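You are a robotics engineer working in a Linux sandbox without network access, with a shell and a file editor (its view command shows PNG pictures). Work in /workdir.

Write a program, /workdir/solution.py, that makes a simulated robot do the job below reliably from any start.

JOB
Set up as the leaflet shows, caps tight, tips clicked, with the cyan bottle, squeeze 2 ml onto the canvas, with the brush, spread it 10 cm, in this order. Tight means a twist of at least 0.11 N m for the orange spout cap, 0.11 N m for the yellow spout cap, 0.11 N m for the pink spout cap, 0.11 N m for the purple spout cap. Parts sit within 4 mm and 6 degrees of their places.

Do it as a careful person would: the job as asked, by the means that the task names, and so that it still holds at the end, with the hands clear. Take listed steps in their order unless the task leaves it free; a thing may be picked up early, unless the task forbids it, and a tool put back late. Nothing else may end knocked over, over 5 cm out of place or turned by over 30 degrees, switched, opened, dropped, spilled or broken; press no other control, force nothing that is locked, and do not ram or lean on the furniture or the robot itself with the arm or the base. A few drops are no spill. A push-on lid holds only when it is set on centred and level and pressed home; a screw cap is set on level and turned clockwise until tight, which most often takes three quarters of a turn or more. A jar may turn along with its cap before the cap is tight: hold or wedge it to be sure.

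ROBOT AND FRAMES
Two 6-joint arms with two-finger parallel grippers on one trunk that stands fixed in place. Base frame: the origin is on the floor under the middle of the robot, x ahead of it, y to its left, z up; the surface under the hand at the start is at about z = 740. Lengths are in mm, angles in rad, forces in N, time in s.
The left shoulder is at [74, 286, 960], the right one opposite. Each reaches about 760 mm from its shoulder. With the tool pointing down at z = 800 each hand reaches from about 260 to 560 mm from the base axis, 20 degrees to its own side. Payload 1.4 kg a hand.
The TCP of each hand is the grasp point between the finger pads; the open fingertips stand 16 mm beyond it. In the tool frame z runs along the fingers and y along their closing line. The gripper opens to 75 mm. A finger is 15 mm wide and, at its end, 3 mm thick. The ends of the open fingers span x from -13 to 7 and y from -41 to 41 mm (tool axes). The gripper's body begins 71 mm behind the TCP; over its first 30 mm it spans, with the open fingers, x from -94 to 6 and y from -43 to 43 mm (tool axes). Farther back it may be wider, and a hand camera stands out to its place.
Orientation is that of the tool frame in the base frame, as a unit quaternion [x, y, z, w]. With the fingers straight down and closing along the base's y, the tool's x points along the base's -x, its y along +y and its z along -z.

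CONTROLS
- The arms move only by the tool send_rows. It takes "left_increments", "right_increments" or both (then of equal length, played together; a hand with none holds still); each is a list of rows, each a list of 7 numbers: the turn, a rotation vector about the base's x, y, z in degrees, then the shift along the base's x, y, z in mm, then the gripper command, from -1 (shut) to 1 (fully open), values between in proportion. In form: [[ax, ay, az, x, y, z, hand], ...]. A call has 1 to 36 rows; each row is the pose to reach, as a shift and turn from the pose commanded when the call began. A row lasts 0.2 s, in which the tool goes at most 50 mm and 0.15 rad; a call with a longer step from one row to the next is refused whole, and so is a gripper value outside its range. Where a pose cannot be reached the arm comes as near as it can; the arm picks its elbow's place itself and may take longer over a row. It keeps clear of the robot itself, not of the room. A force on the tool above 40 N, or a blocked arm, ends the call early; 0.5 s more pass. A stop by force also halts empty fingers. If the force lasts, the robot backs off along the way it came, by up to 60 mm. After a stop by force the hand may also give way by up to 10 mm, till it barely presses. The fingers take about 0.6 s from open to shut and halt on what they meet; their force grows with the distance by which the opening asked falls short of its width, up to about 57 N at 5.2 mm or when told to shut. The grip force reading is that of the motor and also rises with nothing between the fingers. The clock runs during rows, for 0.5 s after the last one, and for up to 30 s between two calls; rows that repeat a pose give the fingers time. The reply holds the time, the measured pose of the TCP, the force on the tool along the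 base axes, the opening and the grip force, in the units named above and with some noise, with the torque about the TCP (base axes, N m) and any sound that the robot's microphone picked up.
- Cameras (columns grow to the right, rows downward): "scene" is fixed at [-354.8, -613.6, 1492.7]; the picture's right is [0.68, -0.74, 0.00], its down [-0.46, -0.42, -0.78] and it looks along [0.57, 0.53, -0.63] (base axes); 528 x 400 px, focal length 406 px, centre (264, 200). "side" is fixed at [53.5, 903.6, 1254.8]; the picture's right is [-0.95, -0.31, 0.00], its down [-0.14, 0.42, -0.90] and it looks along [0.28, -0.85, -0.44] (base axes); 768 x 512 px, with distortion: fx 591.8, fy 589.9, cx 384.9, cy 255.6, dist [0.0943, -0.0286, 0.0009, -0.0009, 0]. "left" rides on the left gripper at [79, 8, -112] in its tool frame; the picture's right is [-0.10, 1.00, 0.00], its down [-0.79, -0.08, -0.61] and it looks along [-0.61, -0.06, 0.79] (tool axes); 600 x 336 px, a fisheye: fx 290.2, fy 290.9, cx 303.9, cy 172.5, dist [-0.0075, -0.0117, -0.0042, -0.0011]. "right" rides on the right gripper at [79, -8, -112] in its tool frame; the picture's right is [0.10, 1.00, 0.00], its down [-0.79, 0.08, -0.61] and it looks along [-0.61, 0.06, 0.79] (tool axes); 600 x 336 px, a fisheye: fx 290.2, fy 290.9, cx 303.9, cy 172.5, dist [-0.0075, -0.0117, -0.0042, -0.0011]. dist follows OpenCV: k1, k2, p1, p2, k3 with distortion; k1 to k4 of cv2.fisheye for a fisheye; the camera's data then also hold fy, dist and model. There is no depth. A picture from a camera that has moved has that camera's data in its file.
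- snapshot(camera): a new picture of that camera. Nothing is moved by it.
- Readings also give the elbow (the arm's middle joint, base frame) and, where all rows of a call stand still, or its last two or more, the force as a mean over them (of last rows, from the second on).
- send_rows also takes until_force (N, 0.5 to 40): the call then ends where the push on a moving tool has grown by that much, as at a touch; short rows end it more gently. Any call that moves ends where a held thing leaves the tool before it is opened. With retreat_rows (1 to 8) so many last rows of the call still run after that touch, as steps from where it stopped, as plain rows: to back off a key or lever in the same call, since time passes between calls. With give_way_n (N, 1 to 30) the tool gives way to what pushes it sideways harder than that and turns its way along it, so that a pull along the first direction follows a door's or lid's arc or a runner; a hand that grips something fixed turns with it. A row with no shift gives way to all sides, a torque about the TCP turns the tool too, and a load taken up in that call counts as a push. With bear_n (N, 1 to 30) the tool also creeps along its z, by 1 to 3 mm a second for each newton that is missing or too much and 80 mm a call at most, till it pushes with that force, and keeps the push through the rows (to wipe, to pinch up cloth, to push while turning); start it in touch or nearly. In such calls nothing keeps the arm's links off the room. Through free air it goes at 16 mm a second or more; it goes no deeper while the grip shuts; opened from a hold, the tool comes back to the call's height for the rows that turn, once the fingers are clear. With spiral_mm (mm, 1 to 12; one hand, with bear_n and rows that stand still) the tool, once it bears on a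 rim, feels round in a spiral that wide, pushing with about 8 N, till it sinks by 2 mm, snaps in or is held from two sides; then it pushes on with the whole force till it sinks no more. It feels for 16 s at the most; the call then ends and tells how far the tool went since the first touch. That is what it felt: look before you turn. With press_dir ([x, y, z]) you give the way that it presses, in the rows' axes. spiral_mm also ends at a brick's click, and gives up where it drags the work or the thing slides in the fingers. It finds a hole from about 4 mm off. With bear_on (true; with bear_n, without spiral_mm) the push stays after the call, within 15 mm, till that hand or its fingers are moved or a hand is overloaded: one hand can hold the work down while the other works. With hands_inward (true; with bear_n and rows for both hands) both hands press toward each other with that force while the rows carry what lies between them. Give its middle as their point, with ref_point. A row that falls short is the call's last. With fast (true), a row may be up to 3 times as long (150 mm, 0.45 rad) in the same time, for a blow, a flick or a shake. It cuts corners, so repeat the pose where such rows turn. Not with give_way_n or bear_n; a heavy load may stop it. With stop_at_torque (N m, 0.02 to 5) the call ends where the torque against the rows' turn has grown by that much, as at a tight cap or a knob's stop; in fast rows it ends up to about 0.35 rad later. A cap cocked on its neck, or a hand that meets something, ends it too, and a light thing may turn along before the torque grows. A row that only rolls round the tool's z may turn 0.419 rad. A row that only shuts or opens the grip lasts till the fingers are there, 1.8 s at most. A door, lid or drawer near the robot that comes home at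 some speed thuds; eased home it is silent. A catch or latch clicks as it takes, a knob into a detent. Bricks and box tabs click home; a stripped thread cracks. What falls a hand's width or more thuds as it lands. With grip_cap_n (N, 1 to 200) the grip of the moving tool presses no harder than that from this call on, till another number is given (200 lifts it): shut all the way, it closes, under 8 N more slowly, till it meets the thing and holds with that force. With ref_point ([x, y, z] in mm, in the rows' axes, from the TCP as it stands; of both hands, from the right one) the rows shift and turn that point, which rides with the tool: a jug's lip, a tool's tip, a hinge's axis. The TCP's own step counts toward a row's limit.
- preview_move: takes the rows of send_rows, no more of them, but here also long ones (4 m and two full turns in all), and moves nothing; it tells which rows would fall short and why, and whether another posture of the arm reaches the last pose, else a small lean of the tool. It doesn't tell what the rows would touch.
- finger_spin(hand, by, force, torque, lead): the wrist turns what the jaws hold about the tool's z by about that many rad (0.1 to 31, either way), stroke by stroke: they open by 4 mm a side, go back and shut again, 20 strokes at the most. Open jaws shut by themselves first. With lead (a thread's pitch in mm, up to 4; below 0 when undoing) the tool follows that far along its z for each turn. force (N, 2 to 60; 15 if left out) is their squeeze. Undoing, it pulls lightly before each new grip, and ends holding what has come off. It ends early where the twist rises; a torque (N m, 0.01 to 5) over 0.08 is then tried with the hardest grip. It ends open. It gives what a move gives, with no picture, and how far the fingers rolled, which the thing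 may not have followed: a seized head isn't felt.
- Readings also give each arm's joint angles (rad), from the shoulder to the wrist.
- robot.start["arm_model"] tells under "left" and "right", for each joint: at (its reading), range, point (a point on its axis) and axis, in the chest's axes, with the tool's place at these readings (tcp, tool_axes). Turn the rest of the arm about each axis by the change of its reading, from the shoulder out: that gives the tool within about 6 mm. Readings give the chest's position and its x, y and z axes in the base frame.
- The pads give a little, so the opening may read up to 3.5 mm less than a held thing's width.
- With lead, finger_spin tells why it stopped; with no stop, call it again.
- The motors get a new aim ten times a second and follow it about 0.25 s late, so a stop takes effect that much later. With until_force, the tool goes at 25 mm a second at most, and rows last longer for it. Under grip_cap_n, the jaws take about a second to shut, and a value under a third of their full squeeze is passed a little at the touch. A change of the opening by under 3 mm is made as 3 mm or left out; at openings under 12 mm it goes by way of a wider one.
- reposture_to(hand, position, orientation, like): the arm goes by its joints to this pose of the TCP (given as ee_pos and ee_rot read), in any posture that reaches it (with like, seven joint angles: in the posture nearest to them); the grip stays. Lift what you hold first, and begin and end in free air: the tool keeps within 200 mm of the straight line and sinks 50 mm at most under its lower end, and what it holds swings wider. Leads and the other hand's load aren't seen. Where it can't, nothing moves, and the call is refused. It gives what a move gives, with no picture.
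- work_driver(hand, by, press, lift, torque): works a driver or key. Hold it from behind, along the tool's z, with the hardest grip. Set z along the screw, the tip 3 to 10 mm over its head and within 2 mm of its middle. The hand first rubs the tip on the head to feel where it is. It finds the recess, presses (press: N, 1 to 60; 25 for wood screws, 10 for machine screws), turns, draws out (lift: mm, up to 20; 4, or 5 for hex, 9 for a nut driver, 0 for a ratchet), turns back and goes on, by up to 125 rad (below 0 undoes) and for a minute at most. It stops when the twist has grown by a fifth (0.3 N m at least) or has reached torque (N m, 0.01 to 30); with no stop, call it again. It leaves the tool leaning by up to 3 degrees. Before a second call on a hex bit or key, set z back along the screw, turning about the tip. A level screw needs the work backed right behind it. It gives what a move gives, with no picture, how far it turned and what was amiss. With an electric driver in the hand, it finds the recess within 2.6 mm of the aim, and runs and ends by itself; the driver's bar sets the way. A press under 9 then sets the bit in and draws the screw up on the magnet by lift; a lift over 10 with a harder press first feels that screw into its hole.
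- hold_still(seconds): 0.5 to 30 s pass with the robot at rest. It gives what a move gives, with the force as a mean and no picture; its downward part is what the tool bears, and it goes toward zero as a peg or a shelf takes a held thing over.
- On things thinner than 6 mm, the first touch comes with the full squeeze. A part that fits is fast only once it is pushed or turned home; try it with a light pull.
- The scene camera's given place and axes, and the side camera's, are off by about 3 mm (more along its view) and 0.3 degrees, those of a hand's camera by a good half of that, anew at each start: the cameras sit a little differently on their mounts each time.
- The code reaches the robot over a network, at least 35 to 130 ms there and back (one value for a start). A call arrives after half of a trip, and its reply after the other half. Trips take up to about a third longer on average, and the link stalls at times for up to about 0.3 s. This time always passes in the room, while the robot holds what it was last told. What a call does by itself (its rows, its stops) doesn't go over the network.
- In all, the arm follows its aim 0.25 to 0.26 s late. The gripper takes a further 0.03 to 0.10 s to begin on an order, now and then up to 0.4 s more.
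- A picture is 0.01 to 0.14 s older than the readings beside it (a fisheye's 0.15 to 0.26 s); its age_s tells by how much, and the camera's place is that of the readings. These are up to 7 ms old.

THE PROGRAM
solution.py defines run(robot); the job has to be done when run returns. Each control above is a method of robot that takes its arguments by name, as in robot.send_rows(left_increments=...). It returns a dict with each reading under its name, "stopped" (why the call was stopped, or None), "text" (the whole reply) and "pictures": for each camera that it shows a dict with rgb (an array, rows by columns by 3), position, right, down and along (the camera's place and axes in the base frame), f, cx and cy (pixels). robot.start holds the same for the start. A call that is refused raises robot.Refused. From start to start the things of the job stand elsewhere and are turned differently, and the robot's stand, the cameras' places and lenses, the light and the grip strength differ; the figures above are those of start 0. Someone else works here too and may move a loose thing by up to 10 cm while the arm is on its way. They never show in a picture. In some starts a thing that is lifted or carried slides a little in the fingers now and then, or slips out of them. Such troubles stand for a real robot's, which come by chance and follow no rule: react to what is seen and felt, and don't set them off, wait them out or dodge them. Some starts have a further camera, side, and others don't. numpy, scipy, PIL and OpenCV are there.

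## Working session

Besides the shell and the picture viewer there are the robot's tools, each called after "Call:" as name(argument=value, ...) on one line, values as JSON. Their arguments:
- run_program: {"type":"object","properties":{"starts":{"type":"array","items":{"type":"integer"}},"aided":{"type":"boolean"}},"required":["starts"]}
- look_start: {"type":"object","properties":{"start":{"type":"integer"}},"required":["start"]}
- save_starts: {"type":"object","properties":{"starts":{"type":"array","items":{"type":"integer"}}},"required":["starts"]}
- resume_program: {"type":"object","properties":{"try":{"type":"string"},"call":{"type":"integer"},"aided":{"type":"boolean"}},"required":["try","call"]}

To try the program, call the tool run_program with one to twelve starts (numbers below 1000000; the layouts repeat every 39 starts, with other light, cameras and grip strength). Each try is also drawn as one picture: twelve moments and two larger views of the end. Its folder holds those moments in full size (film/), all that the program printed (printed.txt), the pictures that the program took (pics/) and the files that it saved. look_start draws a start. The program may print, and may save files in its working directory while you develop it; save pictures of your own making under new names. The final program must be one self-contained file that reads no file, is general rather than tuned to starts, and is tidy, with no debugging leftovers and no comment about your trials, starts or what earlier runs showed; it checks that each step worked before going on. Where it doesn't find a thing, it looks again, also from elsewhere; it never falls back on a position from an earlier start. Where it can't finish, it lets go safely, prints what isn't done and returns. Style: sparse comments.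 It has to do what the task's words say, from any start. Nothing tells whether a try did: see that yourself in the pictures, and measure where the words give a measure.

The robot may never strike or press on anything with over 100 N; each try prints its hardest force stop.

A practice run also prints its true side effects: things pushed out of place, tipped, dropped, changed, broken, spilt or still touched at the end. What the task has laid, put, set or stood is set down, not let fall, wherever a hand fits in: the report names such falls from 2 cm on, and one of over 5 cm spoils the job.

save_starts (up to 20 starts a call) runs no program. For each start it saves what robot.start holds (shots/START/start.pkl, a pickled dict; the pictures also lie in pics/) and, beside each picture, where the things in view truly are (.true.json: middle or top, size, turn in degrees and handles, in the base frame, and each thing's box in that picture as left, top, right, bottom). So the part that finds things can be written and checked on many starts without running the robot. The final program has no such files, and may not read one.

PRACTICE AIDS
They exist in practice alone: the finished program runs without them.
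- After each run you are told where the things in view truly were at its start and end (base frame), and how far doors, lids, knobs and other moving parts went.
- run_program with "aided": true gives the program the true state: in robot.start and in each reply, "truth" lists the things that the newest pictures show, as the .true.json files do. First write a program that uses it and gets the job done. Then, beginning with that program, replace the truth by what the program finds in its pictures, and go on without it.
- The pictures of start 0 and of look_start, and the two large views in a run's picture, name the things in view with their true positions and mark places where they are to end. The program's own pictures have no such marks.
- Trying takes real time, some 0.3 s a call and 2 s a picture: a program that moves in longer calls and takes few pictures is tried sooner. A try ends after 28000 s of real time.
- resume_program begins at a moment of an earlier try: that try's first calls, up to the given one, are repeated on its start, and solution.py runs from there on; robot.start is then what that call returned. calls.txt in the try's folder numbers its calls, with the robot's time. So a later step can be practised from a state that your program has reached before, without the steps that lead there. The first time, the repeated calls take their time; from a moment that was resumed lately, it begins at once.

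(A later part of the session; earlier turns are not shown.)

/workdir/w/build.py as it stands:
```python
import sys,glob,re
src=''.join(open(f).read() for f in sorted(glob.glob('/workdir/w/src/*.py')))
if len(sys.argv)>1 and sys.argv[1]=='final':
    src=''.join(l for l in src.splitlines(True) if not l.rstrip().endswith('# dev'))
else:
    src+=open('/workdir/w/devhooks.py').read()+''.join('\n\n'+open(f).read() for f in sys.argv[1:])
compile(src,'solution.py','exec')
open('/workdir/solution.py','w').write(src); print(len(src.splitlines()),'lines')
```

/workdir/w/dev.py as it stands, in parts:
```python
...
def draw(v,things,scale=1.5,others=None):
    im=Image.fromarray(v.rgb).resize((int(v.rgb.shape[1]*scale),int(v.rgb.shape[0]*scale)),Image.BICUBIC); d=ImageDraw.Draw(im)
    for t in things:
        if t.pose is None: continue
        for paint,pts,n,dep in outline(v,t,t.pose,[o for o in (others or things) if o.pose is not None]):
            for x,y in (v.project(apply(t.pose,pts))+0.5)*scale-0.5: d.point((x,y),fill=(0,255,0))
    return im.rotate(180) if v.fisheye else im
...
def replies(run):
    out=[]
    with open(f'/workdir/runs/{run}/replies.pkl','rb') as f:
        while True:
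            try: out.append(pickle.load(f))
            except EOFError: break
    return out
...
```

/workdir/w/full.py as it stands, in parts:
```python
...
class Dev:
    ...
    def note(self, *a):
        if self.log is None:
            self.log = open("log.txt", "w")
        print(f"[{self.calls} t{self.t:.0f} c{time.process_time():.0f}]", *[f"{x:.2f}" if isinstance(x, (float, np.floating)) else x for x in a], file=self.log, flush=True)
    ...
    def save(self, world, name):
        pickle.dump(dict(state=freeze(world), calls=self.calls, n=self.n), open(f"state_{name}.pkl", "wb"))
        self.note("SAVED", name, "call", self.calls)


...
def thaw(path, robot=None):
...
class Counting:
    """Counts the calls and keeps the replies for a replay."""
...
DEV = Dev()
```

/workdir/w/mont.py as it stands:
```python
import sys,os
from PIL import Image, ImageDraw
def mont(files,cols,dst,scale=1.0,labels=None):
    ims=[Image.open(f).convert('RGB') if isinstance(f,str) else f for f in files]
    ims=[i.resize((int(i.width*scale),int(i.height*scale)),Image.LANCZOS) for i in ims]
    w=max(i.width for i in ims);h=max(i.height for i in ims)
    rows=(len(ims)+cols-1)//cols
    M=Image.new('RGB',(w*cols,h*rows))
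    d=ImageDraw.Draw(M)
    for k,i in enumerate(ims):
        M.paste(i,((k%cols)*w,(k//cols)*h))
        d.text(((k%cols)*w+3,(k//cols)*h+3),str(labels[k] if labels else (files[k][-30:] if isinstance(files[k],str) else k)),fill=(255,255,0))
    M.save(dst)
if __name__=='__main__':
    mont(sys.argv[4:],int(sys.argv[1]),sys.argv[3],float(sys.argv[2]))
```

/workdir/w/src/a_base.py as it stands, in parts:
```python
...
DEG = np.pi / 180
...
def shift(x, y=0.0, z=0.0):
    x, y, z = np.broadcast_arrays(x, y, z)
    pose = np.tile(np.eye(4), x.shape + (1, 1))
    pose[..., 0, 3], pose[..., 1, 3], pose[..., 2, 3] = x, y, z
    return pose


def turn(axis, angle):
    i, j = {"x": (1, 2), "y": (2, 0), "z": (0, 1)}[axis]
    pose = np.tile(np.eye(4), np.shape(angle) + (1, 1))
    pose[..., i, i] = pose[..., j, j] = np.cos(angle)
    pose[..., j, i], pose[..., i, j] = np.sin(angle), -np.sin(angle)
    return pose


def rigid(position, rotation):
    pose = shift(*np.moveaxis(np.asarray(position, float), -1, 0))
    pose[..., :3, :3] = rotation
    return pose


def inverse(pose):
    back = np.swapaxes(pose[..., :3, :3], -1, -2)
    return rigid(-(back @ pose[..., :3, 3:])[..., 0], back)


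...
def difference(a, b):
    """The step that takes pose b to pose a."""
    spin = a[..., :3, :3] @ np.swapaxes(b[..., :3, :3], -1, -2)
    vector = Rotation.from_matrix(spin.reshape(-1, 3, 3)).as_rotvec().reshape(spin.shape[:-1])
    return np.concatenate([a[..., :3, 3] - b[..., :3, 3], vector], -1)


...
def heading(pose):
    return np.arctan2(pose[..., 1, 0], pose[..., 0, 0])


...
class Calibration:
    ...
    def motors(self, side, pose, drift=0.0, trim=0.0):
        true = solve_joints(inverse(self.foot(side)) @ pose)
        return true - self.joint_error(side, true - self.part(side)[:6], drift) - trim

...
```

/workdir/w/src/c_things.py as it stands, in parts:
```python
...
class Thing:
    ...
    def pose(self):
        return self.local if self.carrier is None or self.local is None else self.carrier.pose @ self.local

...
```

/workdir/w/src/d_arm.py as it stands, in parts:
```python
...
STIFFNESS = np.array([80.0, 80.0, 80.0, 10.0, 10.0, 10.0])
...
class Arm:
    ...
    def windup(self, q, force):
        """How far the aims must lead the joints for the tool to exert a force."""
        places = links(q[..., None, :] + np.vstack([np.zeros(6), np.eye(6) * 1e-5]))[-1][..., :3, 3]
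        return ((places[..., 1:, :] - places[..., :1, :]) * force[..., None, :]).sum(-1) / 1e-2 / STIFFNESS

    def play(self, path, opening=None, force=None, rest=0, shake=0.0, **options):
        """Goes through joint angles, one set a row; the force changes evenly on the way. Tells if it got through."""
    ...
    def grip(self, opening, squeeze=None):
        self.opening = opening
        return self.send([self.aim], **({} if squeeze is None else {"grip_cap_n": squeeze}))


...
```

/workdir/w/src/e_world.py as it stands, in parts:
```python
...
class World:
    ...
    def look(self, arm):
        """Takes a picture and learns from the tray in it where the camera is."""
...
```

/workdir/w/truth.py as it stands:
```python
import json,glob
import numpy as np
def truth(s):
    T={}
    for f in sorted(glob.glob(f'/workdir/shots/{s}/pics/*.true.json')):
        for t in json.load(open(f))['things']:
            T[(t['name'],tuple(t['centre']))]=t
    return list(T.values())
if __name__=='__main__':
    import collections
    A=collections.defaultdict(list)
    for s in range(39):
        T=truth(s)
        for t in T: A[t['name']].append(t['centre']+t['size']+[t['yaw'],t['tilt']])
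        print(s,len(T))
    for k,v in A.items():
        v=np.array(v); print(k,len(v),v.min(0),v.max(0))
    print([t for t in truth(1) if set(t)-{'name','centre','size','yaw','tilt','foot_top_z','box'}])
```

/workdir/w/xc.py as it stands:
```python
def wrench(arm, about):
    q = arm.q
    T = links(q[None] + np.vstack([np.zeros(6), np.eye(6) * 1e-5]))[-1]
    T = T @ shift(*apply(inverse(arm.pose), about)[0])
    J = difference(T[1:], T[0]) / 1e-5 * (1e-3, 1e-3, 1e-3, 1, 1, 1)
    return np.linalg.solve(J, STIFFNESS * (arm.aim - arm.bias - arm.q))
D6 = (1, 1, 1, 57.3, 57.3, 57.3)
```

```bash
cd /workdir; cut -c1-260 runs/015_start1/log.txt; cd runs/015_start1/v; ls; python /workdir/w/mont.py 2 0.8 /workdir/w/a.png $(ls | tail -4)
```

```text
[211 t0 c1] before [  3.97   2.49 111.08] 1.39
[211 t0 c1] room [[-60.   -55.   -50.   -45.   -40.   -35.   -30.   -25.   -20.   -15.   -10.    -5.     0.     5.    10.    15.    20.    25.    30.    35.    40.    45.    50.    55.    60.  ]
 [ -0.26  -0.26  -0.26  -0.26  -0.26  -0.26   0.02   0.05   0.08   0.1    0.11   0.12   0.13   0.13   0.13   0.11   0.1    0.08   0.05   0.02  -0.15  -0.26  -0.26  -0.26  -0.26]
 [ 32.54  24.4   20.56  23.44  25.81  28.41  28.54  27.13  26.64  24.75  23.03  21.49  20.15  19.68  19.45  19.45  19.94  21.08  22.43  23.97  25.52  22.09  18.31  16.34  13.24]]
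[212 t472 c1]   sent r lag [  2.   2. -22.  13.  -1.   0.] miss [1.3 0.9 3.2] gap 31.40 gf 15.00 F [-4.5, -2.2, -2.3] T [0.07, -0.06, 0.0]  
[213 t475 c1]   sent r lag [  0.   2. -15.  11.   2.  -1.] miss [ 0.7 -0.1  0.8] gap 31.40 gf 15.30 F [-0.5, 0.0, 0.0] T [-0.01, -0.02, -0.03]  
[213 t475 c1] settle [ 0.78 -0.08  0.84 -0.31  0.68  0.6 ]
[213 t475 c1] hover [ -0.77   0.09 114.17   0.02  -0.04  -0.03] W [ 6.39  4.16  1.61 -1.02  1.63 -0.07]
[214 t478 c1]   sent r lag [ 1. -1. -5.  5.  3. -4.] miss [-0.6  0.  -0.4] gap 31.40 gf 14.90 F [-0.3, 1.1, 0.9] T [-0.02, -0.02, 0.01]  
[214 t478 c1] settle [-0.5   0.04 -0.35 -1.86  0.2   4.16]
[214 t478 c1] hover [  0.52  -0.04 115.36   0.11  -0.01  -0.24] W [-1.64 -1.14 -0.39  0.26 -0.41  0.06]
[215 t480 c1]   sent r lag [ 1.  5.  1. -5.  0. -1.] miss [-0.4 -0.1 -5.4] gap 31.40 gf 15.10 F [0.1, 0.7, 0.9] T [-0.01, -0.04, -0.03]  
[215 t480 c1] low [  0.41   0.15 112.75   0.17  -0.19   0.02] W [-4.02 -2.61 -2.4   0.78 -1.28  0.05]
[216 t483 c1]   sent r lag [ 3.  5. -4.  9. -4.  2.] miss [-1.8 -0.5 -5.1] gap 31.40 gf 14.40 F [5.1, 4.5, 1.5] T [-0.06, 0.09, -0.01]  
[216 t483 c1] wiggled [  1.85   0.57 104.75   0.39  -0.48   0.2 ] W [ 0.09  0.54 -0.8  -0.06 -0.06 -0.1 ]
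[217 t483 c1] view 72 right - tray [482.4   46.14  -0.33]
[218 t485 c1]   sent r lag [ 1. 37. 10. 94. -1.  1.] miss [-0.1 -0.7  2.3] gap 31.40 gf 15.00 F [2.66, 1.46, 4.8] T [0.11, -0.08, 0.01]  
[218 t485 c1] pressed 5 [ -0.02   0.71 102.43   0.13  -0.04   0.28] W [ 5.26  3.71 -3.01 -0.97  1.45 -0.15]
[219 t486 c1]   sent r lag [  2.  67.  63. 131.   0.   3.] miss [1.1 0.8 2.3] gap 31.40 gf 14.50 F [-2.98, -1.84, 8.69] T [0.16, -0.08, 0.03]  
[219 t486 c1] pressed 10 [ -1.45  -0.97 100.19  -0.48   0.84   0.35] W [-19.24 -12.48 -14.03   3.1   -4.97   0.15]
[220 t486 c1] view 73 right - tray [482.4   46.14  -0.33]
[220 t486 c1] SAVED pressed call 220
[221 t488 c1]   sent r lag [  3.  79.  43. 147.   3.   5.] miss [ 1.4 -0.5 -0.1] gap 31.40 gf 15.20 F [3.5, 2.7, 12.1] T [-0.01, 0.05, 0.08]  
[221 t488 c1] turn -10 [ -1.2    0.08 101.14   0.12   0.5   -9.16] W [ -0.43   0.4  -10.49  -0.01  -0.34  -0.2 ]
[222 t489 c1]   sent r lag [  3.  86.  28. 148.  19.   5.] miss [ 1.7 -0.1 -0.2] gap 31.40 gf 14.70 F [-1.7, -0.9, 8.8] T [0.05, -0.09, 0.11]  
[222 t489 c1] turn -20 [ -1.91   0.19 100.71   0.04   0.4  -19.21] W [13.99 11.99 -7.28 -2.44  3.5  -1.45]
[223 t489 c1] view 74 right - tray [482.4   46.14  -0.33]
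[223 t489 c1] SAVED turned call 223
072.jpg
073.jpg
074.jpg
```

View /workdir/w/a.png

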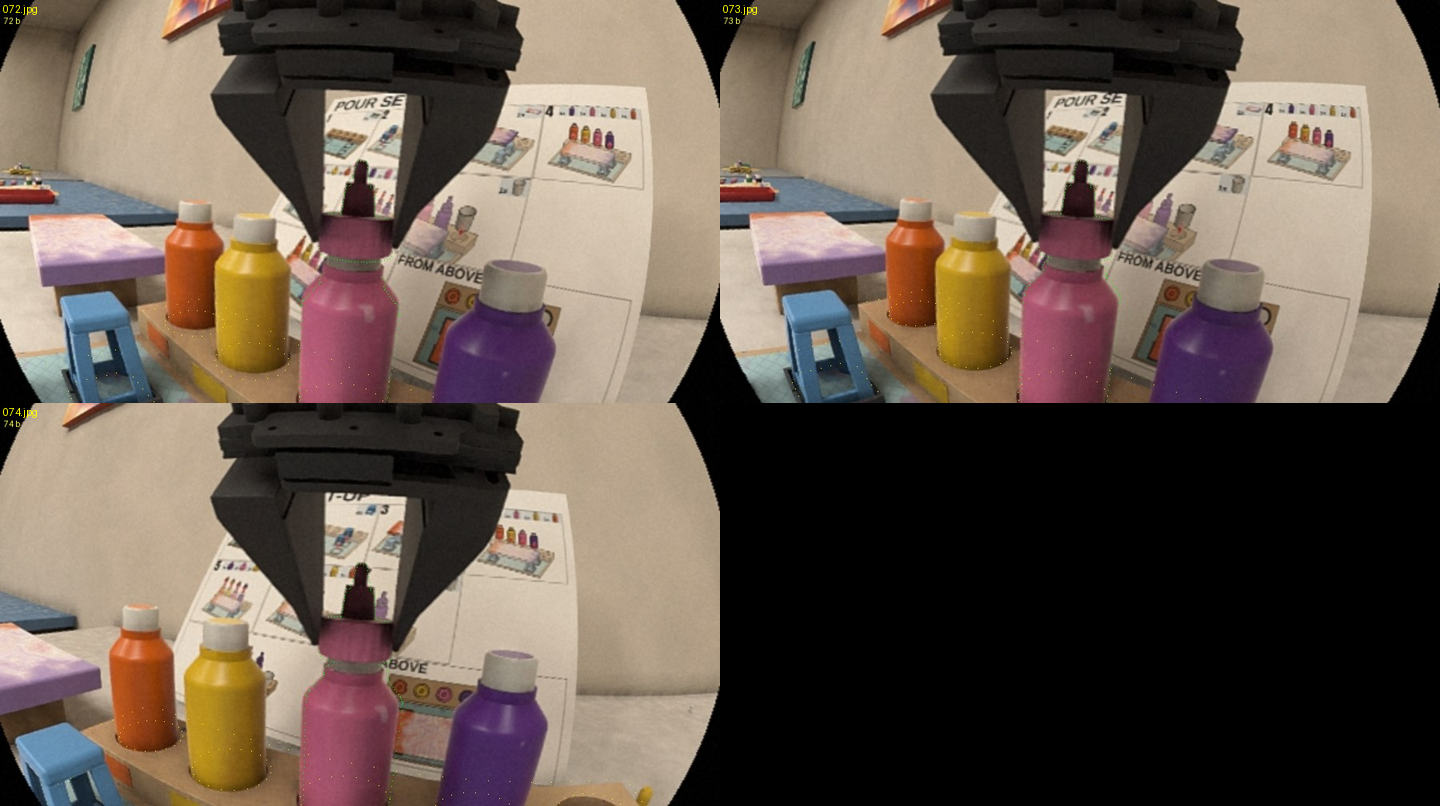

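```bash
cd /workdir/w; cat > x6.py <<'EOF'
def run(robot):
    w = thaw("/workdir/runs/015_start1/state_turned.pkl", Counting(robot)); w.__class__ = Hands
    k = 2
    cap, bottle = w.caps[k], w.bottles[k]
    arm = w.arms[1]
    p = cap.pose
    base = rigid(bottle.pose[:3, 3], (turn("z", heading(p) + 19.2 * DEG))[:3, :3])
    hold = inverse(cap.local)
    def tool(h, a=0.0, x=0.0, y=0.0): return shift(x, y, h) @ base @ turn("z", a * DEG) @ hold
    def show(tag, a):
        d = difference(cap.pose, base) * D6
        dq = (arm.motors(tool(102, a - 0.5)) - arm.motors(tool(102, a + 0.5))) / DEG
        tau = STIFFNESS * (arm.aim - arm.q - arm.bias - arm.windup(arm.q, arm.force))
        DEV.note(tag, d, "dq", dq, "tau", tau, "work %.3f" % (tau @ dq))
    arm.play(arm.motors(tool(103, np.full(4, -20.))), force=(0, 0, 0), rest=1)
    for n in range(12):
        arm.grip(44)
        arm.play(arm.motors(tool(103, np.linspace(-20 if n == 0 else -25, 28, 10)[1:])), rest=1)
        show("back", 28)
        arm.grip(0, 15)
        arm.play(arm.motors(tool(np.linspace(103, 100.5, 4), 28.)), force=(0, 0, -10))
        arm.play(arm.motors(tool(100.5, np.linspace(28, 0, 7)[1:]))); show(f"mid {n}", 0)
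        arm.play(arm.motors(tool(100.5, np.linspace(0, -25, 6)[1:]))); show(f"end {n}", -25)
        arm.play(arm.motors(tool(np.linspace(100.5, 103, 4), -25.)), force=(0, 0, 0), rest=1)
        if n % 2: view = w.look(arm); DEV.draw(w, view, "b", [bottle, cap])
        DEV.save(w, f"s{n}")
EOF
python build.py xc.py x6.py
```

```text
1488 lines
```

Call:
resume_program(try="015_start1", call=223)

```text
start 1: the program ran to its end; ended at 639 s after 91 calls; force stops 0; side effects: pour pink cap is still touched; picture: runs/016_start1/film.png
truly, at the start (base frame, mm): stool riser middle [427.0, 491.0, 770.0], turned -129.0 degrees; stool riser middle [424.0, 570.0, 770.0], turned 57.0 degrees; stool riser middle [367.0, 272.0, 770.0], turned 168.0 degrees; stool riser middle [440.0, 320.0, 770.0], turned 60.0 degrees; canvas middle [560.0, 385.0, 799.0], turned -90.0 degrees; short orange bottle middle [548.0, -437.0, 795.0], turned -68.0 degrees; short yellow bottle middle [400.0, -487.0, 795.0], turned -136.0 degrees; short pink bottle middle [364.0, -237.0, 795.0], turned -160.0 degrees; short purple bottle middle [344.0, -370.0, 795.0], turned -87.0 degrees; small drip cup middle [323.0, -457.0, 770.0], turned 76.0 degrees; orange spout cap middle [346.0, -111.0, 760.0], turned -173.0 degrees; orange spout tip middle [419.0, -281.0, 749.0], turned 124.0 degrees; yellow spout cap middle [399.0, -161.0, 760.0], turned 172.0 degrees; yellow spout tip middle [659.0, -169.0, 749.0], turned 133.0 degrees; pink spout cap middle [503.0, -207.0, 760.0], turned 29.0 degrees; pink spout tip middle [625.0, -245.0, 749.0], turned -27.0 degrees
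truly, at the end (base frame, mm): stool riser middle [438.0, -56.0, 788.0], turned 179.0 degrees; stool riser middle [437.0, 154.0, 784.0], turned 0.0 degrees; stool riser middle [521.0, -56.0, 784.0], turned 180.0 degrees; stool riser middle [521.0, 154.0, 784.0], turned 89.0 degrees; canvas middle [560.0, 385.0, 799.0], turned -90.0 degrees; short orange bottle middle [608.0, 186.0, 809.0], turned -19.0 degrees; short yellow bottle middle [608.0, 118.0, 809.0], turned -86.0 degrees; short pink bottle middle [607.0, 49.0, 809.0], turned 155.0 degrees; short purple bottle middle [608.0, -18.0, 809.0], turned -13.0 degrees; small drip cup middle [323.0, -457.0, 770.0], turned 76.0 degrees; orange spout cap middle [346.0, -111.0, 760.0], turned -173.0 degrees; orange spout tip middle [419.0, -281.0, 749.0], turned 124.0 degrees; yellow spout cap middle [399.0, -161.0, 760.0], turned 172.0 degrees; yellow spout tip middle [659.0, -169.0, 749.0], turned 133.0 degrees; pink spout cap middle [605.0, 48.0, 873.0], turned 132.0 degrees; pink spout tip middle [625.0, -245.0, 749.0], turned -27.0 degrees
```

```bash
cd /workdir; grep -E "mid|end |TEXT" runs/016_start1/log.txt | cut -c1-260; grep -B1 -E "mid|end " runs/016_start1/log.txt | grep sent | cut -c1-200;  cd runs/016_start1/v; ls; python /workdir/w/mont.py 2 0.8 /workdir/w/a.png $(ls | tail -6)
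```

```text
[229 t500 c1]   TEXT ['stops so far: 1', 'stopped in row 6 (right hand): the arm was blocked; the commanded pose is now the measured one']
[229 t500 c1] mid 0 [  3.26  -0.13 104.69   0.51  -0.53   0.83] dq [ 0.2   0.04 -0.09  0.08 -0.9   0.79] tau [0. 0. 0. 0. 0. 0.] work 0.000
[230 t502 c1]   TEXT ['stops so far: 1']
[230 t502 c1] end 0 [  0.81  -0.38 104.99   0.44  -0.37 -24.86] dq [ 0.16  0.6  -1.23  1.01 -0.8   0.92] tau [ 0.15  1.15 -1.44  0.14 -0.03  0.03] work 2.683
[231 t503 c1]   TEXT ['stops so far: 1']
[232 t504 c1]   TEXT ['stops so far: 1']
[233 t507 c1]   TEXT ['stops so far: 1']
[234 t509 c1]   TEXT ['stops so far: 1']
[235 t510 c1]   TEXT ['stops so far: 1']
[236 t513 c1]   TEXT ['stops so far: 2', 'stopped in row 6 (right hand): the arm was blocked; the commanded pose is now the measured one']
[236 t513 c1] mid 1 [ 2.9   2.06 99.19  0.76 -0.47  0.82] dq [ 0.2   0.04 -0.09  0.08 -0.9   0.79] tau [0. 0. 0. 0. 0. 0.] work 0.000
[237 t514 c1]   TEXT ['stops so far: 2']
[237 t514 c1] end 1 [ -2.79  -1.21  97.01  -0.01   1.22 -24.65] dq [ 0.16  0.6  -1.23  1.01 -0.8   0.92] tau [ 0.35  0.03 -0.44 -0.11 -0.19 -0.04] work 0.621
[238 t516 c1]   TEXT ['stops so far: 2']
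[240 t517 c1]   TEXT ['stops so far: 2']
[241 t520 c1]   TEXT ['stops so far: 2']
[242 t522 c1]   TEXT ['stops so far: 2']
[243 t523 c1]   TEXT ['stops so far: 2']
[244 t525 c1]   TEXT ['stops so far: 2']
[244 t525 c1] mid 2 [-4.2  -1.8  93.41 -0.28  2.01  0.74] dq [ 0.2   0.04 -0.09  0.08 -0.9   0.79] tau [ 0.21 -1.03  1.6  -0.31 -0.19  0.01] work 0.015
[245 t527 c1]   TEXT ['stops so far: 2']
[245 t527 c1] end 2 [ -4.93  -0.78  93.75  -0.31   1.89 -24.33] dq [ 0.16  0.6  -1.23  1.01 -0.8   0.92] tau [ 0.32 -0.42  0.1  -0.18 -0.24 -0.03] work -0.348
[246 t528 c1]   TEXT ['stops so far: 2']
[247 t529 c1]   TEXT ['stops so far: 2']
[248 t532 c1]   TEXT ['stops so far: 2']
[249 t534 c1]   TEXT ['stops so far: 2']
[250 t535 c1]   TEXT ['stops so far: 2']
[251 t538 c1]   TEXT ['stops so far: 3', 'stopped in row 6 (right hand): the arm was blocked; the commanded pose is now the measured one']
[251 t538 c1] mid 3 [ 0.8   0.88 97.69  0.51  0.37  0.68] dq [ 0.2   0.04 -0.09  0.08 -0.9   0.79] tau [0. 0. 0. 0. 0. 0.] work 0.000
[252 t539 c1]   TEXT ['stops so far: 3']
[252 t539 c1] end 3 [ -3.    -3.54  95.72  -0.02   1.22 -24.9 ] dq [ 0.16  0.6  -1.23  1.01 -0.8   0.92] tau [ 0.54  0.75 -2.22  0.01 -0.17 -0.05] work 3.370
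[253 t541 c1]   TEXT ['stops so far: 3']
[255 t542 c1]   TEXT ['stops so far: 3']
[256 t544 c1]   TEXT ['stops so far: 3']
[257 t546 c1]   TEXT ['stops so far: 3']
[258 t548 c1]   TEXT ['stops so far: 3']
[259 t549 c1]   TEXT ['stops so far: 3']
[259 t549 c1] mid 4 [-4.27 -2.7  90.84 -0.64  1.63  0.64] dq [ 0.2   0.04 -0.09  0.08 -0.9   0.79] tau [ 0.08 -0.82  0.21 -0.15 -0.12  0.05] work 0.093
[260 t551 c1]   TEXT ['stops so far: 3']
[260 t551 c1] end 4 [ -4.93  -1.43  91.34  -0.66   1.77 -24.49] dq [ 0.16  0.59 -1.22  1.   -0.8   0.92] tau [ 0.22 -0.73  0.04 -0.15 -0.18 -0.03] work -0.480
[261 t553 c1]   TEXT ['stops so far: 3']
[262 t554 c1]   TEXT ['stops so far: 3']
[263 t556 c1]   TEXT ['stops so far: 3']
[264 t558 c1]   TEXT ['stops so far: 3']
[265 t559 c2]   TEXT ['stops so far: 3']
[266 t562 c2]   TEXT ['stops so far: 3']
[266 t562 c2] mid 5 [-4.7  -2.16 89.22 -0.78  1.76  0.59] dq [ 0.2   0.04 -0.09  0.08 -0.9   0.79] tau [-0.06 -1.18  0.52 -0.17 -0.09  0.04] work -0.007
[267 t563 c2]   TEXT ['stops so far: 3']
[267 t563 c2] end 5 [ -5.42  -1.37  89.53  -0.74   2.   -24.13] dq [ 0.16  0.59 -1.22  1.   -0.8   0.92] tau [ 0.3  -0.8  -0.23 -0.13 -0.24  0.02] work -0.055
[268 t565 c2]   TEXT ['stops so far: 3']
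[270 t566 c2]   TEXT ['stops so far: 3']
[271 t569 c2]   TEXT ['stops so far: 3']
[272 t570 c2]   TEXT ['stops so far: 3']
[273 t572 c2]   TEXT ['stops so far: 3']
[274 t574 c2]   TEXT ['stops so far: 3']
[274 t574 c2] mid 6 [-4.08 -2.72 92.1  -0.67  1.56  0.62] dq [ 0.2   0.04 -0.09  0.08 -0.9   0.79] tau [ 0.06 -0.74  0.39 -0.17 -0.1   0.05] work 0.069
[275 t575 c2]   TEXT ['stops so far: 3']
[275 t575 c2] end 6 [ -5.85  -1.13  91.82  -0.82   1.76 -24.29] dq [ 0.16  0.59 -1.21  1.   -0.8   0.92] tau [ 0.11 -0.48 -0.23 -0.16 -0.19  0.  ] work 0.008
[276 t577 c2]   TEXT ['stops so far: 3']
[277 t578 c2]   TEXT ['stops so far: 3']
[278 t581 c2]   TEXT ['stops so far: 3']
[279 t582 c2]   TEXT ['stops so far: 3']
[280 t584 c2]   TEXT ['stops so far: 3']
[281 t586 c2]   TEXT ['stops so far: 3']
[281 t586 c2] mid 7 [-2.4  -3.27 92.3  -0.64  1.36  0.35] dq [ 0.2   0.04 -0.09  0.08 -0.9   0.79] tau [ 0.15 -0.97  0.7  -0.16 -0.07  0.04] work 0.013
[282 t587 c2]   TEXT ['stops so far: 3']
[282 t587 c2] end 7 [ -4.43  -1.11  92.45  -0.55   1.46 -24.46] dq [ 0.16  0.59 -1.21  1.   -0.8   0.92] tau [ 0.17 -0.38 -0.57 -0.08 -0.16 -0.01] work 0.552
[283 t589 c2]   TEXT ['stops so far: 3']
[285 t590 c2]   TEXT ['stops so far: 3']
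[286 t593 c2]   TEXT ['stops so far: 3']
[287 t595 c2]   TEXT ['stops so far: 3']
[288 t596 c2]   TEXT ['stops so far: 3']
[289 t598 c2]   TEXT ['stops so far: 3']
[289 t598 c2] mid 8 [-4.82 -1.88 92.59 -0.55  1.7   0.58] dq [ 0.2   0.04 -0.09  0.08 -0.9   0.79] tau [-0.04 -0.71  0.54 -0.21 -0.11  0.02] work 0.011
[290 t600 c2]   TEXT ['stops so far: 3']
[290 t600 c2] end 8 [ -6.     0.3   92.42  -0.65   1.7  -24.35] dq [ 0.16  0.59 -1.21  1.   -0.8   0.92] tau [-0.06 -0.62  0.13 -0.17 -0.17 -0.03] work -0.599
[291 t601 c2]   TEXT ['stops so far: 3']
[292 t602 c2]   TEXT ['stops so far: 3']
[293 t605 c2]   TEXT ['stops so far: 3']
[294 t607 c2]   TEXT ['stops so far: 3']
[295 t608 c2]   TEXT ['stops so far: 3']
[296 t610 c2]   TEXT ['stops so far: 3']
[296 t610 c2] mid 9 [-4.86 -1.04 91.98 -0.56  1.8   0.84] dq [ 0.2   0.04 -0.09  0.08 -0.9   0.79] tau [-0.06 -1.06  1.08 -0.24 -0.14  0.04] work -0.006
[297 t612 c2]   TEXT ['stops so far: 3']
[297 t612 c2] end 9 [ -5.95  -0.3   91.11  -0.67   1.8  -24.35] dq [ 0.16  0.59 -1.21  1.   -0.8   0.92] tau [ 0.04 -0.65 -0.15 -0.14 -0.19 -0.03] work -0.208
[298 t614 c2]   TEXT ['stops so far: 3']
[300 t615 c2]   TEXT ['stops so far: 3']
[301 t617 c2]   TEXT ['stops so far: 3']
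[302 t620 c2]   TEXT ['stops so far: 3']
[303 t621 c2]   TEXT ['stops so far: 3']
[304 t623 c2]   TEXT ['stops so far: 3']
[304 t623 c2] mid 10 [-4.12 -1.59 91.01 -0.65  1.64  0.64] dq [ 0.2   0.04 -0.08  0.08 -0.9   0.79] tau [-0.05 -1.16  0.88 -0.19 -0.11  0.04] work -0.023
[305 t624 c2]   TEXT ['stops so far: 3']
[305 t624 c2] end 10 [ -5.29  -0.8   89.8   -0.68   1.82 -24.49] dq [ 0.16  0.59 -1.21  1.   -0.8   0.92] tau [ 0.13 -0.97  0.09 -0.14 -0.18 -0.04] work -0.692
[306 t626 c2]   TEXT ['stops so far: 3']
[307 t627 c2]   TEXT ['stops so far: 3']
[308 t630 c2]   TEXT ['stops so far: 3']
[309 t631 c2]   TEXT ['stops so far: 3']
[310 t633 c2]   TEXT ['stops so far: 3']
[311 t635 c2]   TEXT ['stops so far: 4', 'stopped in row 6 (right hand): the arm was blocked; the commanded pose is now the measured one']
[311 t635 c2] mid 11 [ 0.19  0.41 98.36  0.28  0.39  0.93] dq [ 0.2   0.04 -0.08  0.08 -0.9   0.79] tau [0. 0. 0. 0. 0. 0.] work 0.000
[312 t637 c2]   TEXT ['stops so far: 4']
[312 t637 c2] end 11 [ -3.21  -2.21  96.77   0.16   1.34 -24.68] dq [ 0.16  0.59 -1.21  1.   -0.8   0.92] tau [ 0.5   0.69 -1.7  -0.03 -0.22 -0.05] work 2.646
[313 t638 c2]   TEXT ['stops so far: 4']
075.jpg
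076.jpg
077.jpg
078.jpg
079.jpg
080.jpg
```

View /workdir/w/a.png

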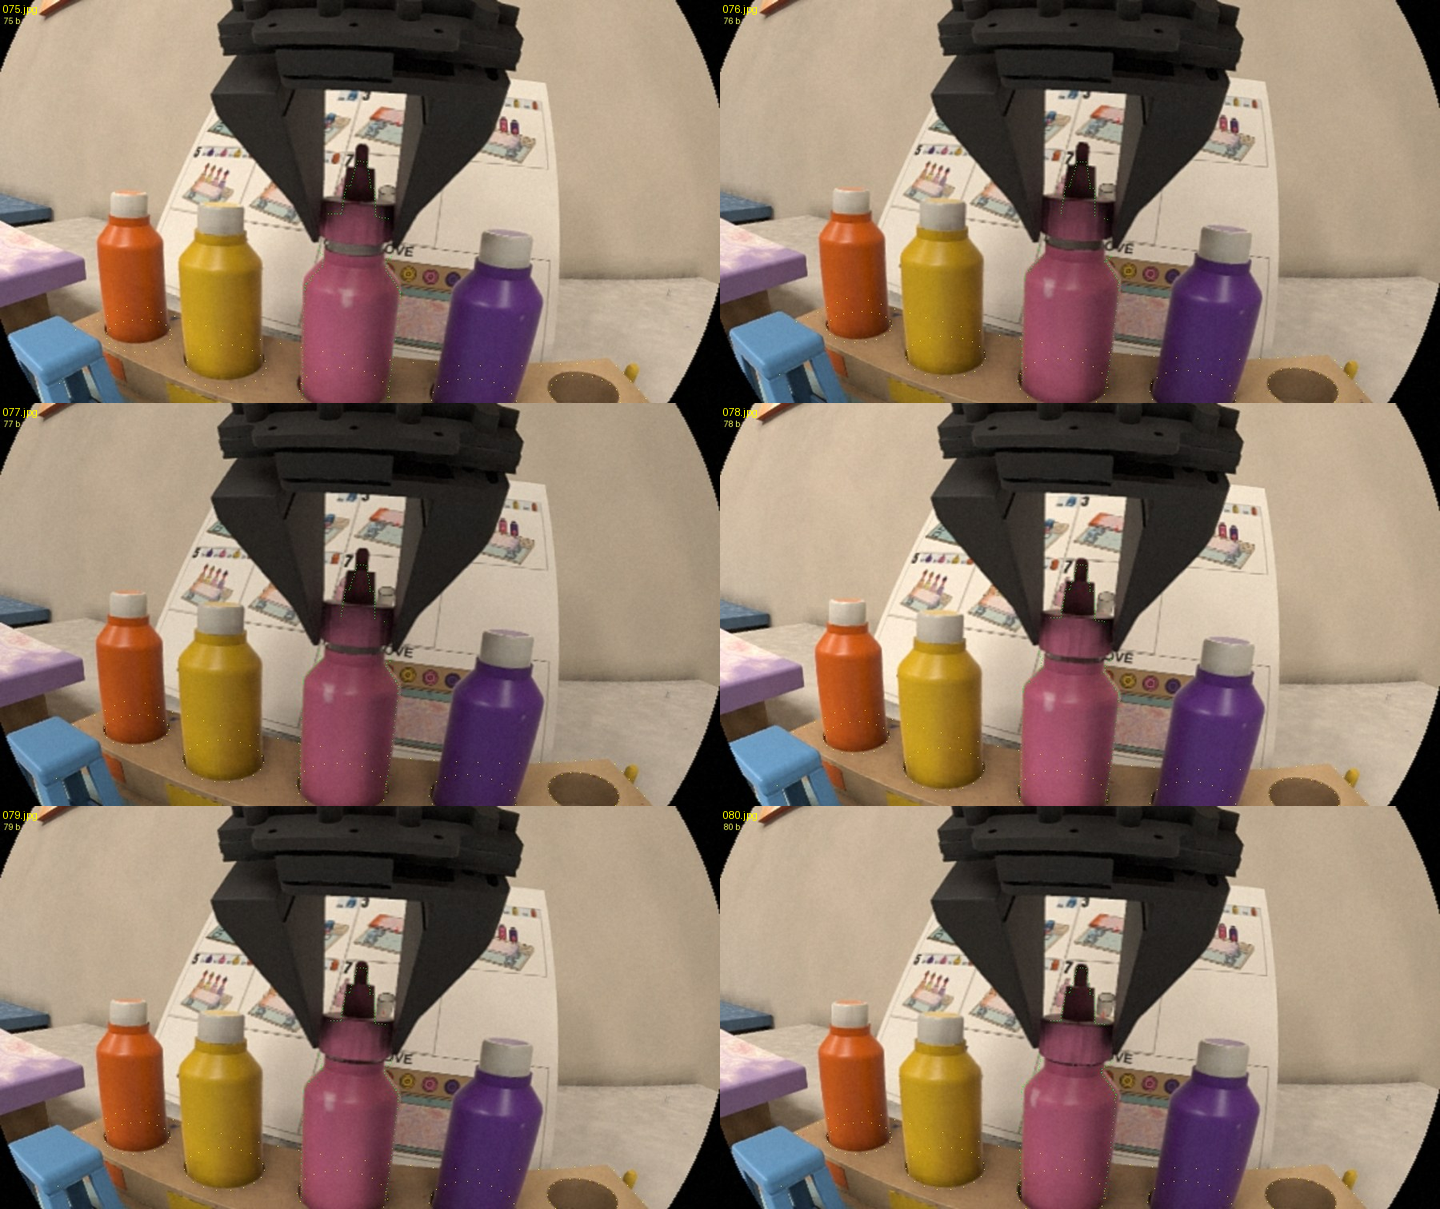

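```bash
cd /workdir; grep -v TEXT runs/016_start1/log.txt | grep -E "sent" | cut -c1-170 | sed -n '1,200p' | awk '{print}' | grep -v "gap 44" | cut -d' ' -f1,5- | head -75; python - <<'EOF'
import sys; sys.path.insert(0,'/workdir/w')
from dev import *
R=replies('016_start1')
for i in (5,6,7): print(R[i][1].keys(), len(R[i][1]['right_increments']), R[i][2]['text'])
EOF
```

```text
[224  sent r lag [  1.   5. -14.  12.  -0.   1.] miss [-0.3 -0.1 -1.8] gap 31.40 gf 15.00 F [-2.1, -0.9, -0.9] T [0.05, 0.0, 0.01]  
[227  sent r lag [ -2.   8. -17.  11.  -2.  -2.] miss [ 1.2 -1.7 -2.5] gap 31.20 gf 10.00 F [-2.02, -1.31, -0.11] T [0.1, -0.07, 0.04] {'grip_cap_n': 15} 
[228  sent r lag [ -2.  85.  32. 147. -24.  -5.] miss [ 0.3 -0.5 -1.8] gap 31.20 gf 11.00 F [6.1, 2.9, 9.8] T [0.03, 0.14, 0.0]  
[229  sent r lag [  5.  80.  47. 165.  -9.   9.] miss [-2.5 -0.9 -4.8] gap 31.40 gf 12.10 F [-4.6, -3.4, 0.2] T [0.17, -0.26, -0.08]  stopped in row 6 (right ha
[230  sent r lag [  2.  14. -18.  14.  -3.   3.] miss [-0.6  0.6 -3.7] gap 31.20 gf 10.50 F [-2.5, -3.4, -0.2] T [0.03, -0.06, 0.06]  
[231  sent r lag [  1.  10. -15.  14.  -3.   5.] miss [-0.7  0.3 -2.3] gap 31.20 gf 9.90 F [-3.5, -2.3, 0.0] T [-0.02, -0.04, 0.0]  
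[234  sent r lag [ -6.   4. -15.   2.  11.   3.] miss [ 3.  -0.7  3.6] gap 31.40 gf 12.30 F [-2.09, -0.96, 0.09] T [-0.01, 0.07, -0.01] {'grip_cap_n': 15} 
[235  sent r lag [ -5.  64.  62. 112. -17.   4.] miss [2.6 0.7 6.9] gap 31.40 gf 12.00 F [-6.0, -2.9, 8.2] T [0.22, -0.11, -0.01]  
[236  sent r lag [  2.  73.  47. 176. -11.   5.] miss [-2.1 -3.   0.7] gap 31.40 gf 11.90 F [0.9, 0.4, -1.2] T [0.11, -0.16, -0.01]  stopped in row 6 (right han
[237  sent r lag [  4.   0.  -5. -11. -19.  -4.] miss [2.4 1.4 4. ] gap 31.20 gf 11.90 F [-9.4, -8.1, -0.3] T [0.13, -0.09, 0.07]  
[238  sent r lag [  4.   1. -12.  -2. -17.  -3.] miss [2.1 0.9 4.6] gap 31.20 gf 11.50 F [0.7, 0.6, -0.1] T [0.01, 0.0, 0.03]  
[242  sent r lag [ -6.  15. -29.   1.  18.   8.] miss [4.1 1.6 2.7] gap 31.20 gf 16.70 F [-0.73, -0.08, 0.26] T [0.01, -0.01, 0.0] {'grip_cap_n': 15} 
[243  sent r lag [ -5.  77.  47. 109. -15.   4.] miss [4.7 2.1 5.1] gap 31.20 gf 17.10 F [-0.1, 0.2, 12.0] T [0.07, 0.13, -0.08]  
[244  sent r lag [  3.  64.  69. 116. -16.  -0.] miss [4.1 0.5 6. ] gap 31.20 gf 16.60 F [-2.3, -1.1, 9.6] T [0.1, -0.16, 0.05]  
[245  sent r lag [  4.  72.  49. 111.  13.  -4.] miss [4.3 1.  7.1] gap 31.20 gf 16.70 F [-5.5, -5.5, 8.7] T [0.09, -0.21, 0.09]  
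[246  sent r lag [  0.   8. -24.   5.  -9.  -9.] miss [3.2 0.4 4.1] gap 31.20 gf 17.10 F [-2.8, -3.0, 0.3] T [0.09, -0.1, 0.02]  
[249  sent r lag [ -6.  10. -24.  -6.  15.  10.] miss [4.9 1.7 4.6] gap 31.20 gf 11.30 F [-2.6, -1.52, -0.24] T [0.01, -0.1, -0.02] {'grip_cap_n': 15} 
[250  sent r lag [ -9.  76.  38. 118.  -6.   6.] miss [5.1 1.6 8.1] gap 31.20 gf 11.50 F [-6.6, -4.4, 8.2] T [0.17, -0.04, 0.08]  
[251  sent r lag [  2.  70.  57. 155. -12.   1.] miss [-0.3 -1.9  2.1] gap 31.20 gf 11.10 F [1.8, 1.3, 0.2] T [0.08, -0.05, 0.0]  stopped in row 6 (right hand):
[252  sent r lag [  7.   9. -28.   1. -17.  -5.] miss [2.6 3.7 5.3] gap 31.20 gf 10.80 F [-10.1, -7.7, -0.1] T [0.01, -0.15, 0.03]  
[253  sent r lag [  2.   8. -30.   5. -15.  -7.] miss [3.9 1.3 6.5] gap 31.20 gf 10.10 F [-1.8, -1.7, -0.5] T [0.05, -0.05, 0.01]  
[257  sent r lag [ -6.   7. -21.  -1.  17.   6.] miss [3.8 0.8 4.5] gap 31.20 gf 11.50 F [-1.12, -0.7, 0.17] T [0.01, 0.03, 0.02] {'grip_cap_n': 15} 
[258  sent r lag [ -5.  78.  37. 117. -15.   5.] miss [5.3 2.8 7.5] gap 31.20 gf 12.00 F [-6.2, -3.1, 9.7] T [0.15, 0.02, 0.03]  
[259  sent r lag [  1.  67.  52. 133.  -8.   4.] miss [4.4 1.3 8.9] gap 31.20 gf 11.10 F [-2.3, -2.2, 10.2] T [0.03, -0.06, 0.13]  
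[260  sent r lag [  3.  68.  48. 114.  19.  -4.] miss [4.3 1.5 9.3] gap 31.20 gf 11.70 F [-7.6, -6.3, 8.9] T [0.09, -0.2, 0.15]  
[261  sent r lag [  3. -12.  13. -23.  -9.  -9.] miss [2.  1.4 5.7] gap 31.20 gf 11.30 F [6.0, 5.4, 0.6] T [0.03, 0.06, -0.02]  
[264  sent r lag [ -5.  -1.  -4. -16.  18.   8.] miss [3.  1.8 4.6] gap 31.40 gf 9.40 F [-3.36, -1.57, -0.2] T [0.02, -0.02, -0.03] {'grip_cap_n': 15} 
[265  sent r lag [ -7.  81.  27. 132.  -7.   5.] miss [4.4 1.9 7.9] gap 31.40 gf 10.20 F [-4.6, -3.2, 8.7] T [0.17, -0.01, 0.03]  
[266  sent r lag [ -1.  62.  56. 131.  -5.   3.] miss [ 4.8  0.7 10.5] gap 31.20 gf 16.40 F [1.6, 0.0, 9.5] T [0.07, -0.01, 0.03]  
[267  sent r lag [  4.  67.  45. 116.  13.   1.] miss [ 4.7  1.4 11.1] gap 31.20 gf 16.20 F [-3.9, -4.1, 9.1] T [0.05, -0.14, 0.11]  
[268  sent r lag [  2. -10.  -0. -12. -12.  -7.] miss [2.7 1.  8.2] gap 31.20 gf 16.40 F [-0.1, -0.4, -1.0] T [0.05, -0.06, 0.0]  
[272  sent r lag [ -5.   8. -16.  -9.  17.   7.] miss [3.5 1.6 3.1] gap 31.20 gf 11.60 F [1.82, 0.78, 0.3] T [-0.08, 0.18, -0.05] {'grip_cap_n': 15} 
[273  sent r lag [ -5.  71.  52. 116. -12.   6.] miss [2.9 1.7 6. ] gap 31.20 gf 12.10 F [4.4, 2.2, 11.0] T [0.09, 0.07, -0.02]  
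[274  sent r lag [  1.  68.  55. 131.  -7.   4.] miss [4.2 1.3 7.7] gap 31.20 gf 11.20 F [1.2, 1.1, 9.8] T [0.06, -0.1, 0.11]  
[275  sent r lag [  1.  71.  45. 113.  19.  -1.] miss [5.2 1.1 8.8] gap 31.20 gf 11.30 F [-5.7, -5.5, 8.1] T [0.04, -0.16, 0.15]  
[276  sent r lag [  3.   5. -21.  -3. -12.  -7.] miss [3.4 2.3 5.7] gap 31.20 gf 11.40 F [-1.6, -1.9, -1.5] T [0.01, -0.11, 0.02]  
[279  sent r lag [ -6.   6. -15.  -9.  19.   9.] miss [3.5 1.5 3.6] gap 31.20 gf 11.00 F [-6.96, -3.49, -0.51] T [0.03, -0.06, -0.05] {'grip_cap_n': 15} 
[280  sent r lag [ -5.  79.  35. 131. -10.   7.] miss [2.6 1.9 5.8] gap 31.40 gf 12.20 F [5.5, 2.3, 9.7] T [0.06, 0.08, -0.03]  
[281  sent r lag [  2.  65.  58. 133.  -3.   3.] miss [2.6 1.8 7.6] gap 31.20 gf 11.40 F [2.1, 0.6, 8.8] T [0.0, 0.0, 0.13]  
[282  sent r lag [  2.  72.  41. 123.  21.  -2.] miss [3.9 1.1 8.2] gap 31.20 gf 11.30 F [-3.9, -3.2, 8.4] T [0.04, -0.1, 0.08]  
[283  sent r lag [ 2. -3. -5. -3. -8. -7.] miss [1.5 0.6 4.9] gap 31.20 gf 11.30 F [7.3, 5.8, 0.8] T [0.07, 0.08, 0.04]  
[287  sent r lag [ -5.   5. -10. -14.  19.   6.] miss [3.3 2.  3.2] gap 31.20 gf 11.00 F [-5.45, -2.69, -0.21] T [-0.02, 0.02, 0.0] {'grip_cap_n': 15} 
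[288  sent r lag [ -4.  84.  27. 136. -10.   7.] miss [2.6 2.6 5.1] gap 31.40 gf 11.80 F [4.8, 1.4, 12.2] T [0.05, 0.05, -0.08]  
[289  sent r lag [ -1.  68.  56. 128.  -7.   1.] miss [4.9 0.5 7.2] gap 31.20 gf 11.00 F [-2.8, -1.3, 9.5] T [0.1, -0.12, 0.09]  
[290  sent r lag [ -1.  69.  49. 112.  21.  -4.] miss [ 5.4 -0.3  8.2] gap 31.20 gf 11.00 F [-7.5, -5.9, 9.7] T [0.13, -0.12, 0.1]  
[291  sent r lag [  2.  -1.  -9.  -4. -10.  -8.] miss [2.  1.1 5.2] gap 31.20 gf 11.10 F [-3.4, -3.5, -0.7] T [0.02, -0.07, 0.01]  
[294  sent r lag [ -3.   7. -22.  -2.  15.   5.] miss [3.3 2.2 4.8] gap 31.20 gf 11.60 F [-0.26, 0.01, 0.07] T [0.0, 0.01, -0.03] {'grip_cap_n': 15} 
[295  sent r lag [ -6.  65.  63. 108. -15.   4.] miss [3.5 0.6 6.6] gap 31.40 gf 12.40 F [6.2, 2.9, 11.1] T [0.08, 0.05, 0.04]  
[296  sent r lag [ -1.  64.  63. 124. -11.   3.] miss [ 4.9 -0.3  7.8] gap 31.20 gf 11.50 F [3.1, 2.5, 9.8] T [0.12, -0.06, 0.17]  
[297  sent r lag [  1.  69.  46. 115.  19.  -4.] miss [5.3 0.3 9.5] gap 31.20 gf 11.10 F [-8.1, -6.0, 9.5] T [0.09, -0.18, 0.12]  
[298  sent r lag [  1.  -7.   0. -14.  -8. -10.] miss [2.7 1.1 6.3] gap 31.20 gf 11.20 F [1.1, 0.3, 0.6] T [0.03, 0.04, -0.01]  
[302  sent r lag [ -6.   6. -24.   2.  20.   6.] miss [3.7 1.2 6.1] gap 31.20 gf 11.50 F [-1.52, -0.65, -0.02] T [-0.04, 0.04, -0.03] {'grip_cap_n': 15} 
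[303  sent r lag [ -5.  70.  53. 108. -13.   6.] miss [4.2 2.4 7.4] gap 31.20 gf 11.30 F [4.2, 2.8, 10.3] T [0.09, 0.07, -0.06]  
[304  sent r lag [ -1.  63.  61. 129.  -7.   3.] miss [4.2 0.2 8.8] gap 31.20 gf 11.40 F [5.4, 2.6, 10.6] T [0.07, 0.03, 0.12]  
[305  sent r lag [  2.  65.  49. 115.  20.  -5.] miss [ 4.7  0.8 10.8] gap 31.20 gf 11.30 F [-5.9, -6.0, 8.0] T [0.09, -0.24, 0.12]  
[306  sent r lag [  3.   1. -24.  10. -11.  -7.] miss [2.  1.6 7.8] gap 31.20 gf 11.30 F [-0.9, -0.4, -0.1] T [0.05, -0.11, 0.0]  
[309  sent r lag [ -7.  13. -33.   9.  19.   3.] miss [3.9 0.9 4.1] gap 31.20 gf 10.70 F [-1.54, -0.43, -0.01] T [-0.01, 0.04, -0.04] {'grip_cap_n': 15} 
[310  sent r lag [ -6.  78.  37. 129.  -7.   4.] miss [2.9 2.  6.3] gap 31.40 gf 11.80 F [5.8, 2.7, 10.0] T [0.04, 0.08, -0.01]  
[311  sent r lag [  2.  72.  56. 152. -14.   6.] miss [ 0.3 -1.5  1.8] gap 31.20 gf 10.90 F [0.2, 0.9, -1.1] T [0.12, -0.09, -0.03]  stopped in row 6 (right han
[312  sent r lag [  6.   9. -21.  -3. -22.  -5.] miss [2.8 2.4 3.9] gap 31.20 gf 10.70 F [-5.0, -4.6, -0.7] T [0.06, -0.1, 0.08]  
[313  sent r lag [  6.   9. -25.  -4. -23.  -5.] miss [3.8 2.5 5.3] gap 31.20 gf 10.80 F [-2.7, -3.1, -1.2] T [0.07, -0.08, 0.02]  
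dict_keys(['right_increments']) 4 t: 497.5
left_ee_pos: [334.9, 401.9, 1032.6]
left_ee_rot: [-0.173, 0.974, 0.026, 0.142]
left_ft_force: [0.8, -0.3, 1.0]
left_wrist_torque: [0.01, 0.02, -0.01]
left_finger_gap: 36.0
left_grip_force: 0.1
left_joint angles: [-0.354, 0.0, 0.0, 1.606, 1.246, 1.573, -0.002]
left_elbow: [79.1, 307.0, 1224.0]
right_ee_pos: [601.1, 44.2, 874.4]
right_ee_rot: [-0.421, 0.808, 0.196, 0.362]
right_ft_force: [6.1, 2.9, 9.8]
right_wrist_torque: [0.03, 0.14, 0.0]
right_finger_gap: 31.2
right_grip_force: 11.0
right_joint angles: [0.497, 1.066, 0.0, 0.819, 0.469, 1.218, -0.316]
right_elbow: [281.1, -180.0, 1088.1]
right joints allow a turn about the tool's z of: [2.443, -1.745]
chest position: [-0.1, -0.1, 960.0]
chest axes: [[1.0, 0.0, 0.0002], [0.0, 1.0, 0.0], [-0.0002, 0.0, 1.0]]
dict_keys(['right_increments']) 6 t: 499.9
left_ee_pos: [334.9, 401.9, 1032.6]
left_ee_rot: [-0.173, 0.974, 0.026, 0.141]
left_ft_force: [-0.1, 0.6, 0.0]
left_wrist_torque: [0.0, 0.03, 0.0]
left_finger_gap: 36.0
left_grip_force: 0.1
left_joint angles: [-0.353, 0.0, 0.0, 1.606, 1.248, 1.573, -0.002]
left_elbow: [79.1, 307.0, 1224.0]
right_ee_pos: [600.9, 48.7, 878.7]
right_ee_rot: [-0.218, 0.88, 0.113, 0.407]
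right_ft_force: [-4.6, -3.4, 0.2]
right_wrist_torque: [0.17, -0.26, -0.08]
right_finger_gap: 31.4
right_grip_force: 12.1
right_joint angles: [0.581, 0.979, 0.0, 0.993, 0.298, 1.62, 0.07]
right_elbow: [260.0, -168.7, 1107.1]
right joints allow a turn about the tool's z of: [1.92, -2.094]
chest position: [0.1, -0.1, 960.0]
chest axes: [[1.0, 0.0, 0.0], [0.0, 1.0, 0.0], [0.0, 0.0, 1.0]]
stops so far: 1
stopped in row 6 (right hand): the arm was blocked; the commanded pose is now the measured one
dict_keys(['right_increments']) 5 t: 501.5
left_ee_pos: [334.9, 401.9, 1032.6]
left_ee_rot: [-0.173, 0.974, 0.026, 0.142]
left_ft_force: [0.1, -0.5, -0.6]
left_wrist_torque: [0.0, 0.02, -0.01]
left_finger_gap: 36.0
left_grip_force: 0.0
left_joint angles: [-0.354, 0.0, 0.0, 1.606, 1.248, 1.573, -0.002]
left_elbow: [79.1, 307.0, 1224.0]
right_ee_pos: [597.3, 52.9, 878.9]
right_ee_rot: [-0.016, 0.906, 0.023, 0.423]
right_ft_force: [-2.5, -3.4, -0.2]
right_wrist_torque: [0.03, -0.06, 0.06]
right_finger_gap: 31.2
right_grip_force: 10.5
right_joint angles: [0.665, 1.08, 0.0, 0.78, 0.497, 2.014, 0.443]
right_elbow: [259.0, -143.9, 1084.1]
right joints allow a turn about the tool's z of: [1.571, -2.443]
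chest position: [0.1, -0.1, 960.0]
chest axes: [[1.0, 0.0, 0.0], [0.0, 1.0, 0.0], [0.0, 0.0, 1.0]]
stops so far: 1
```

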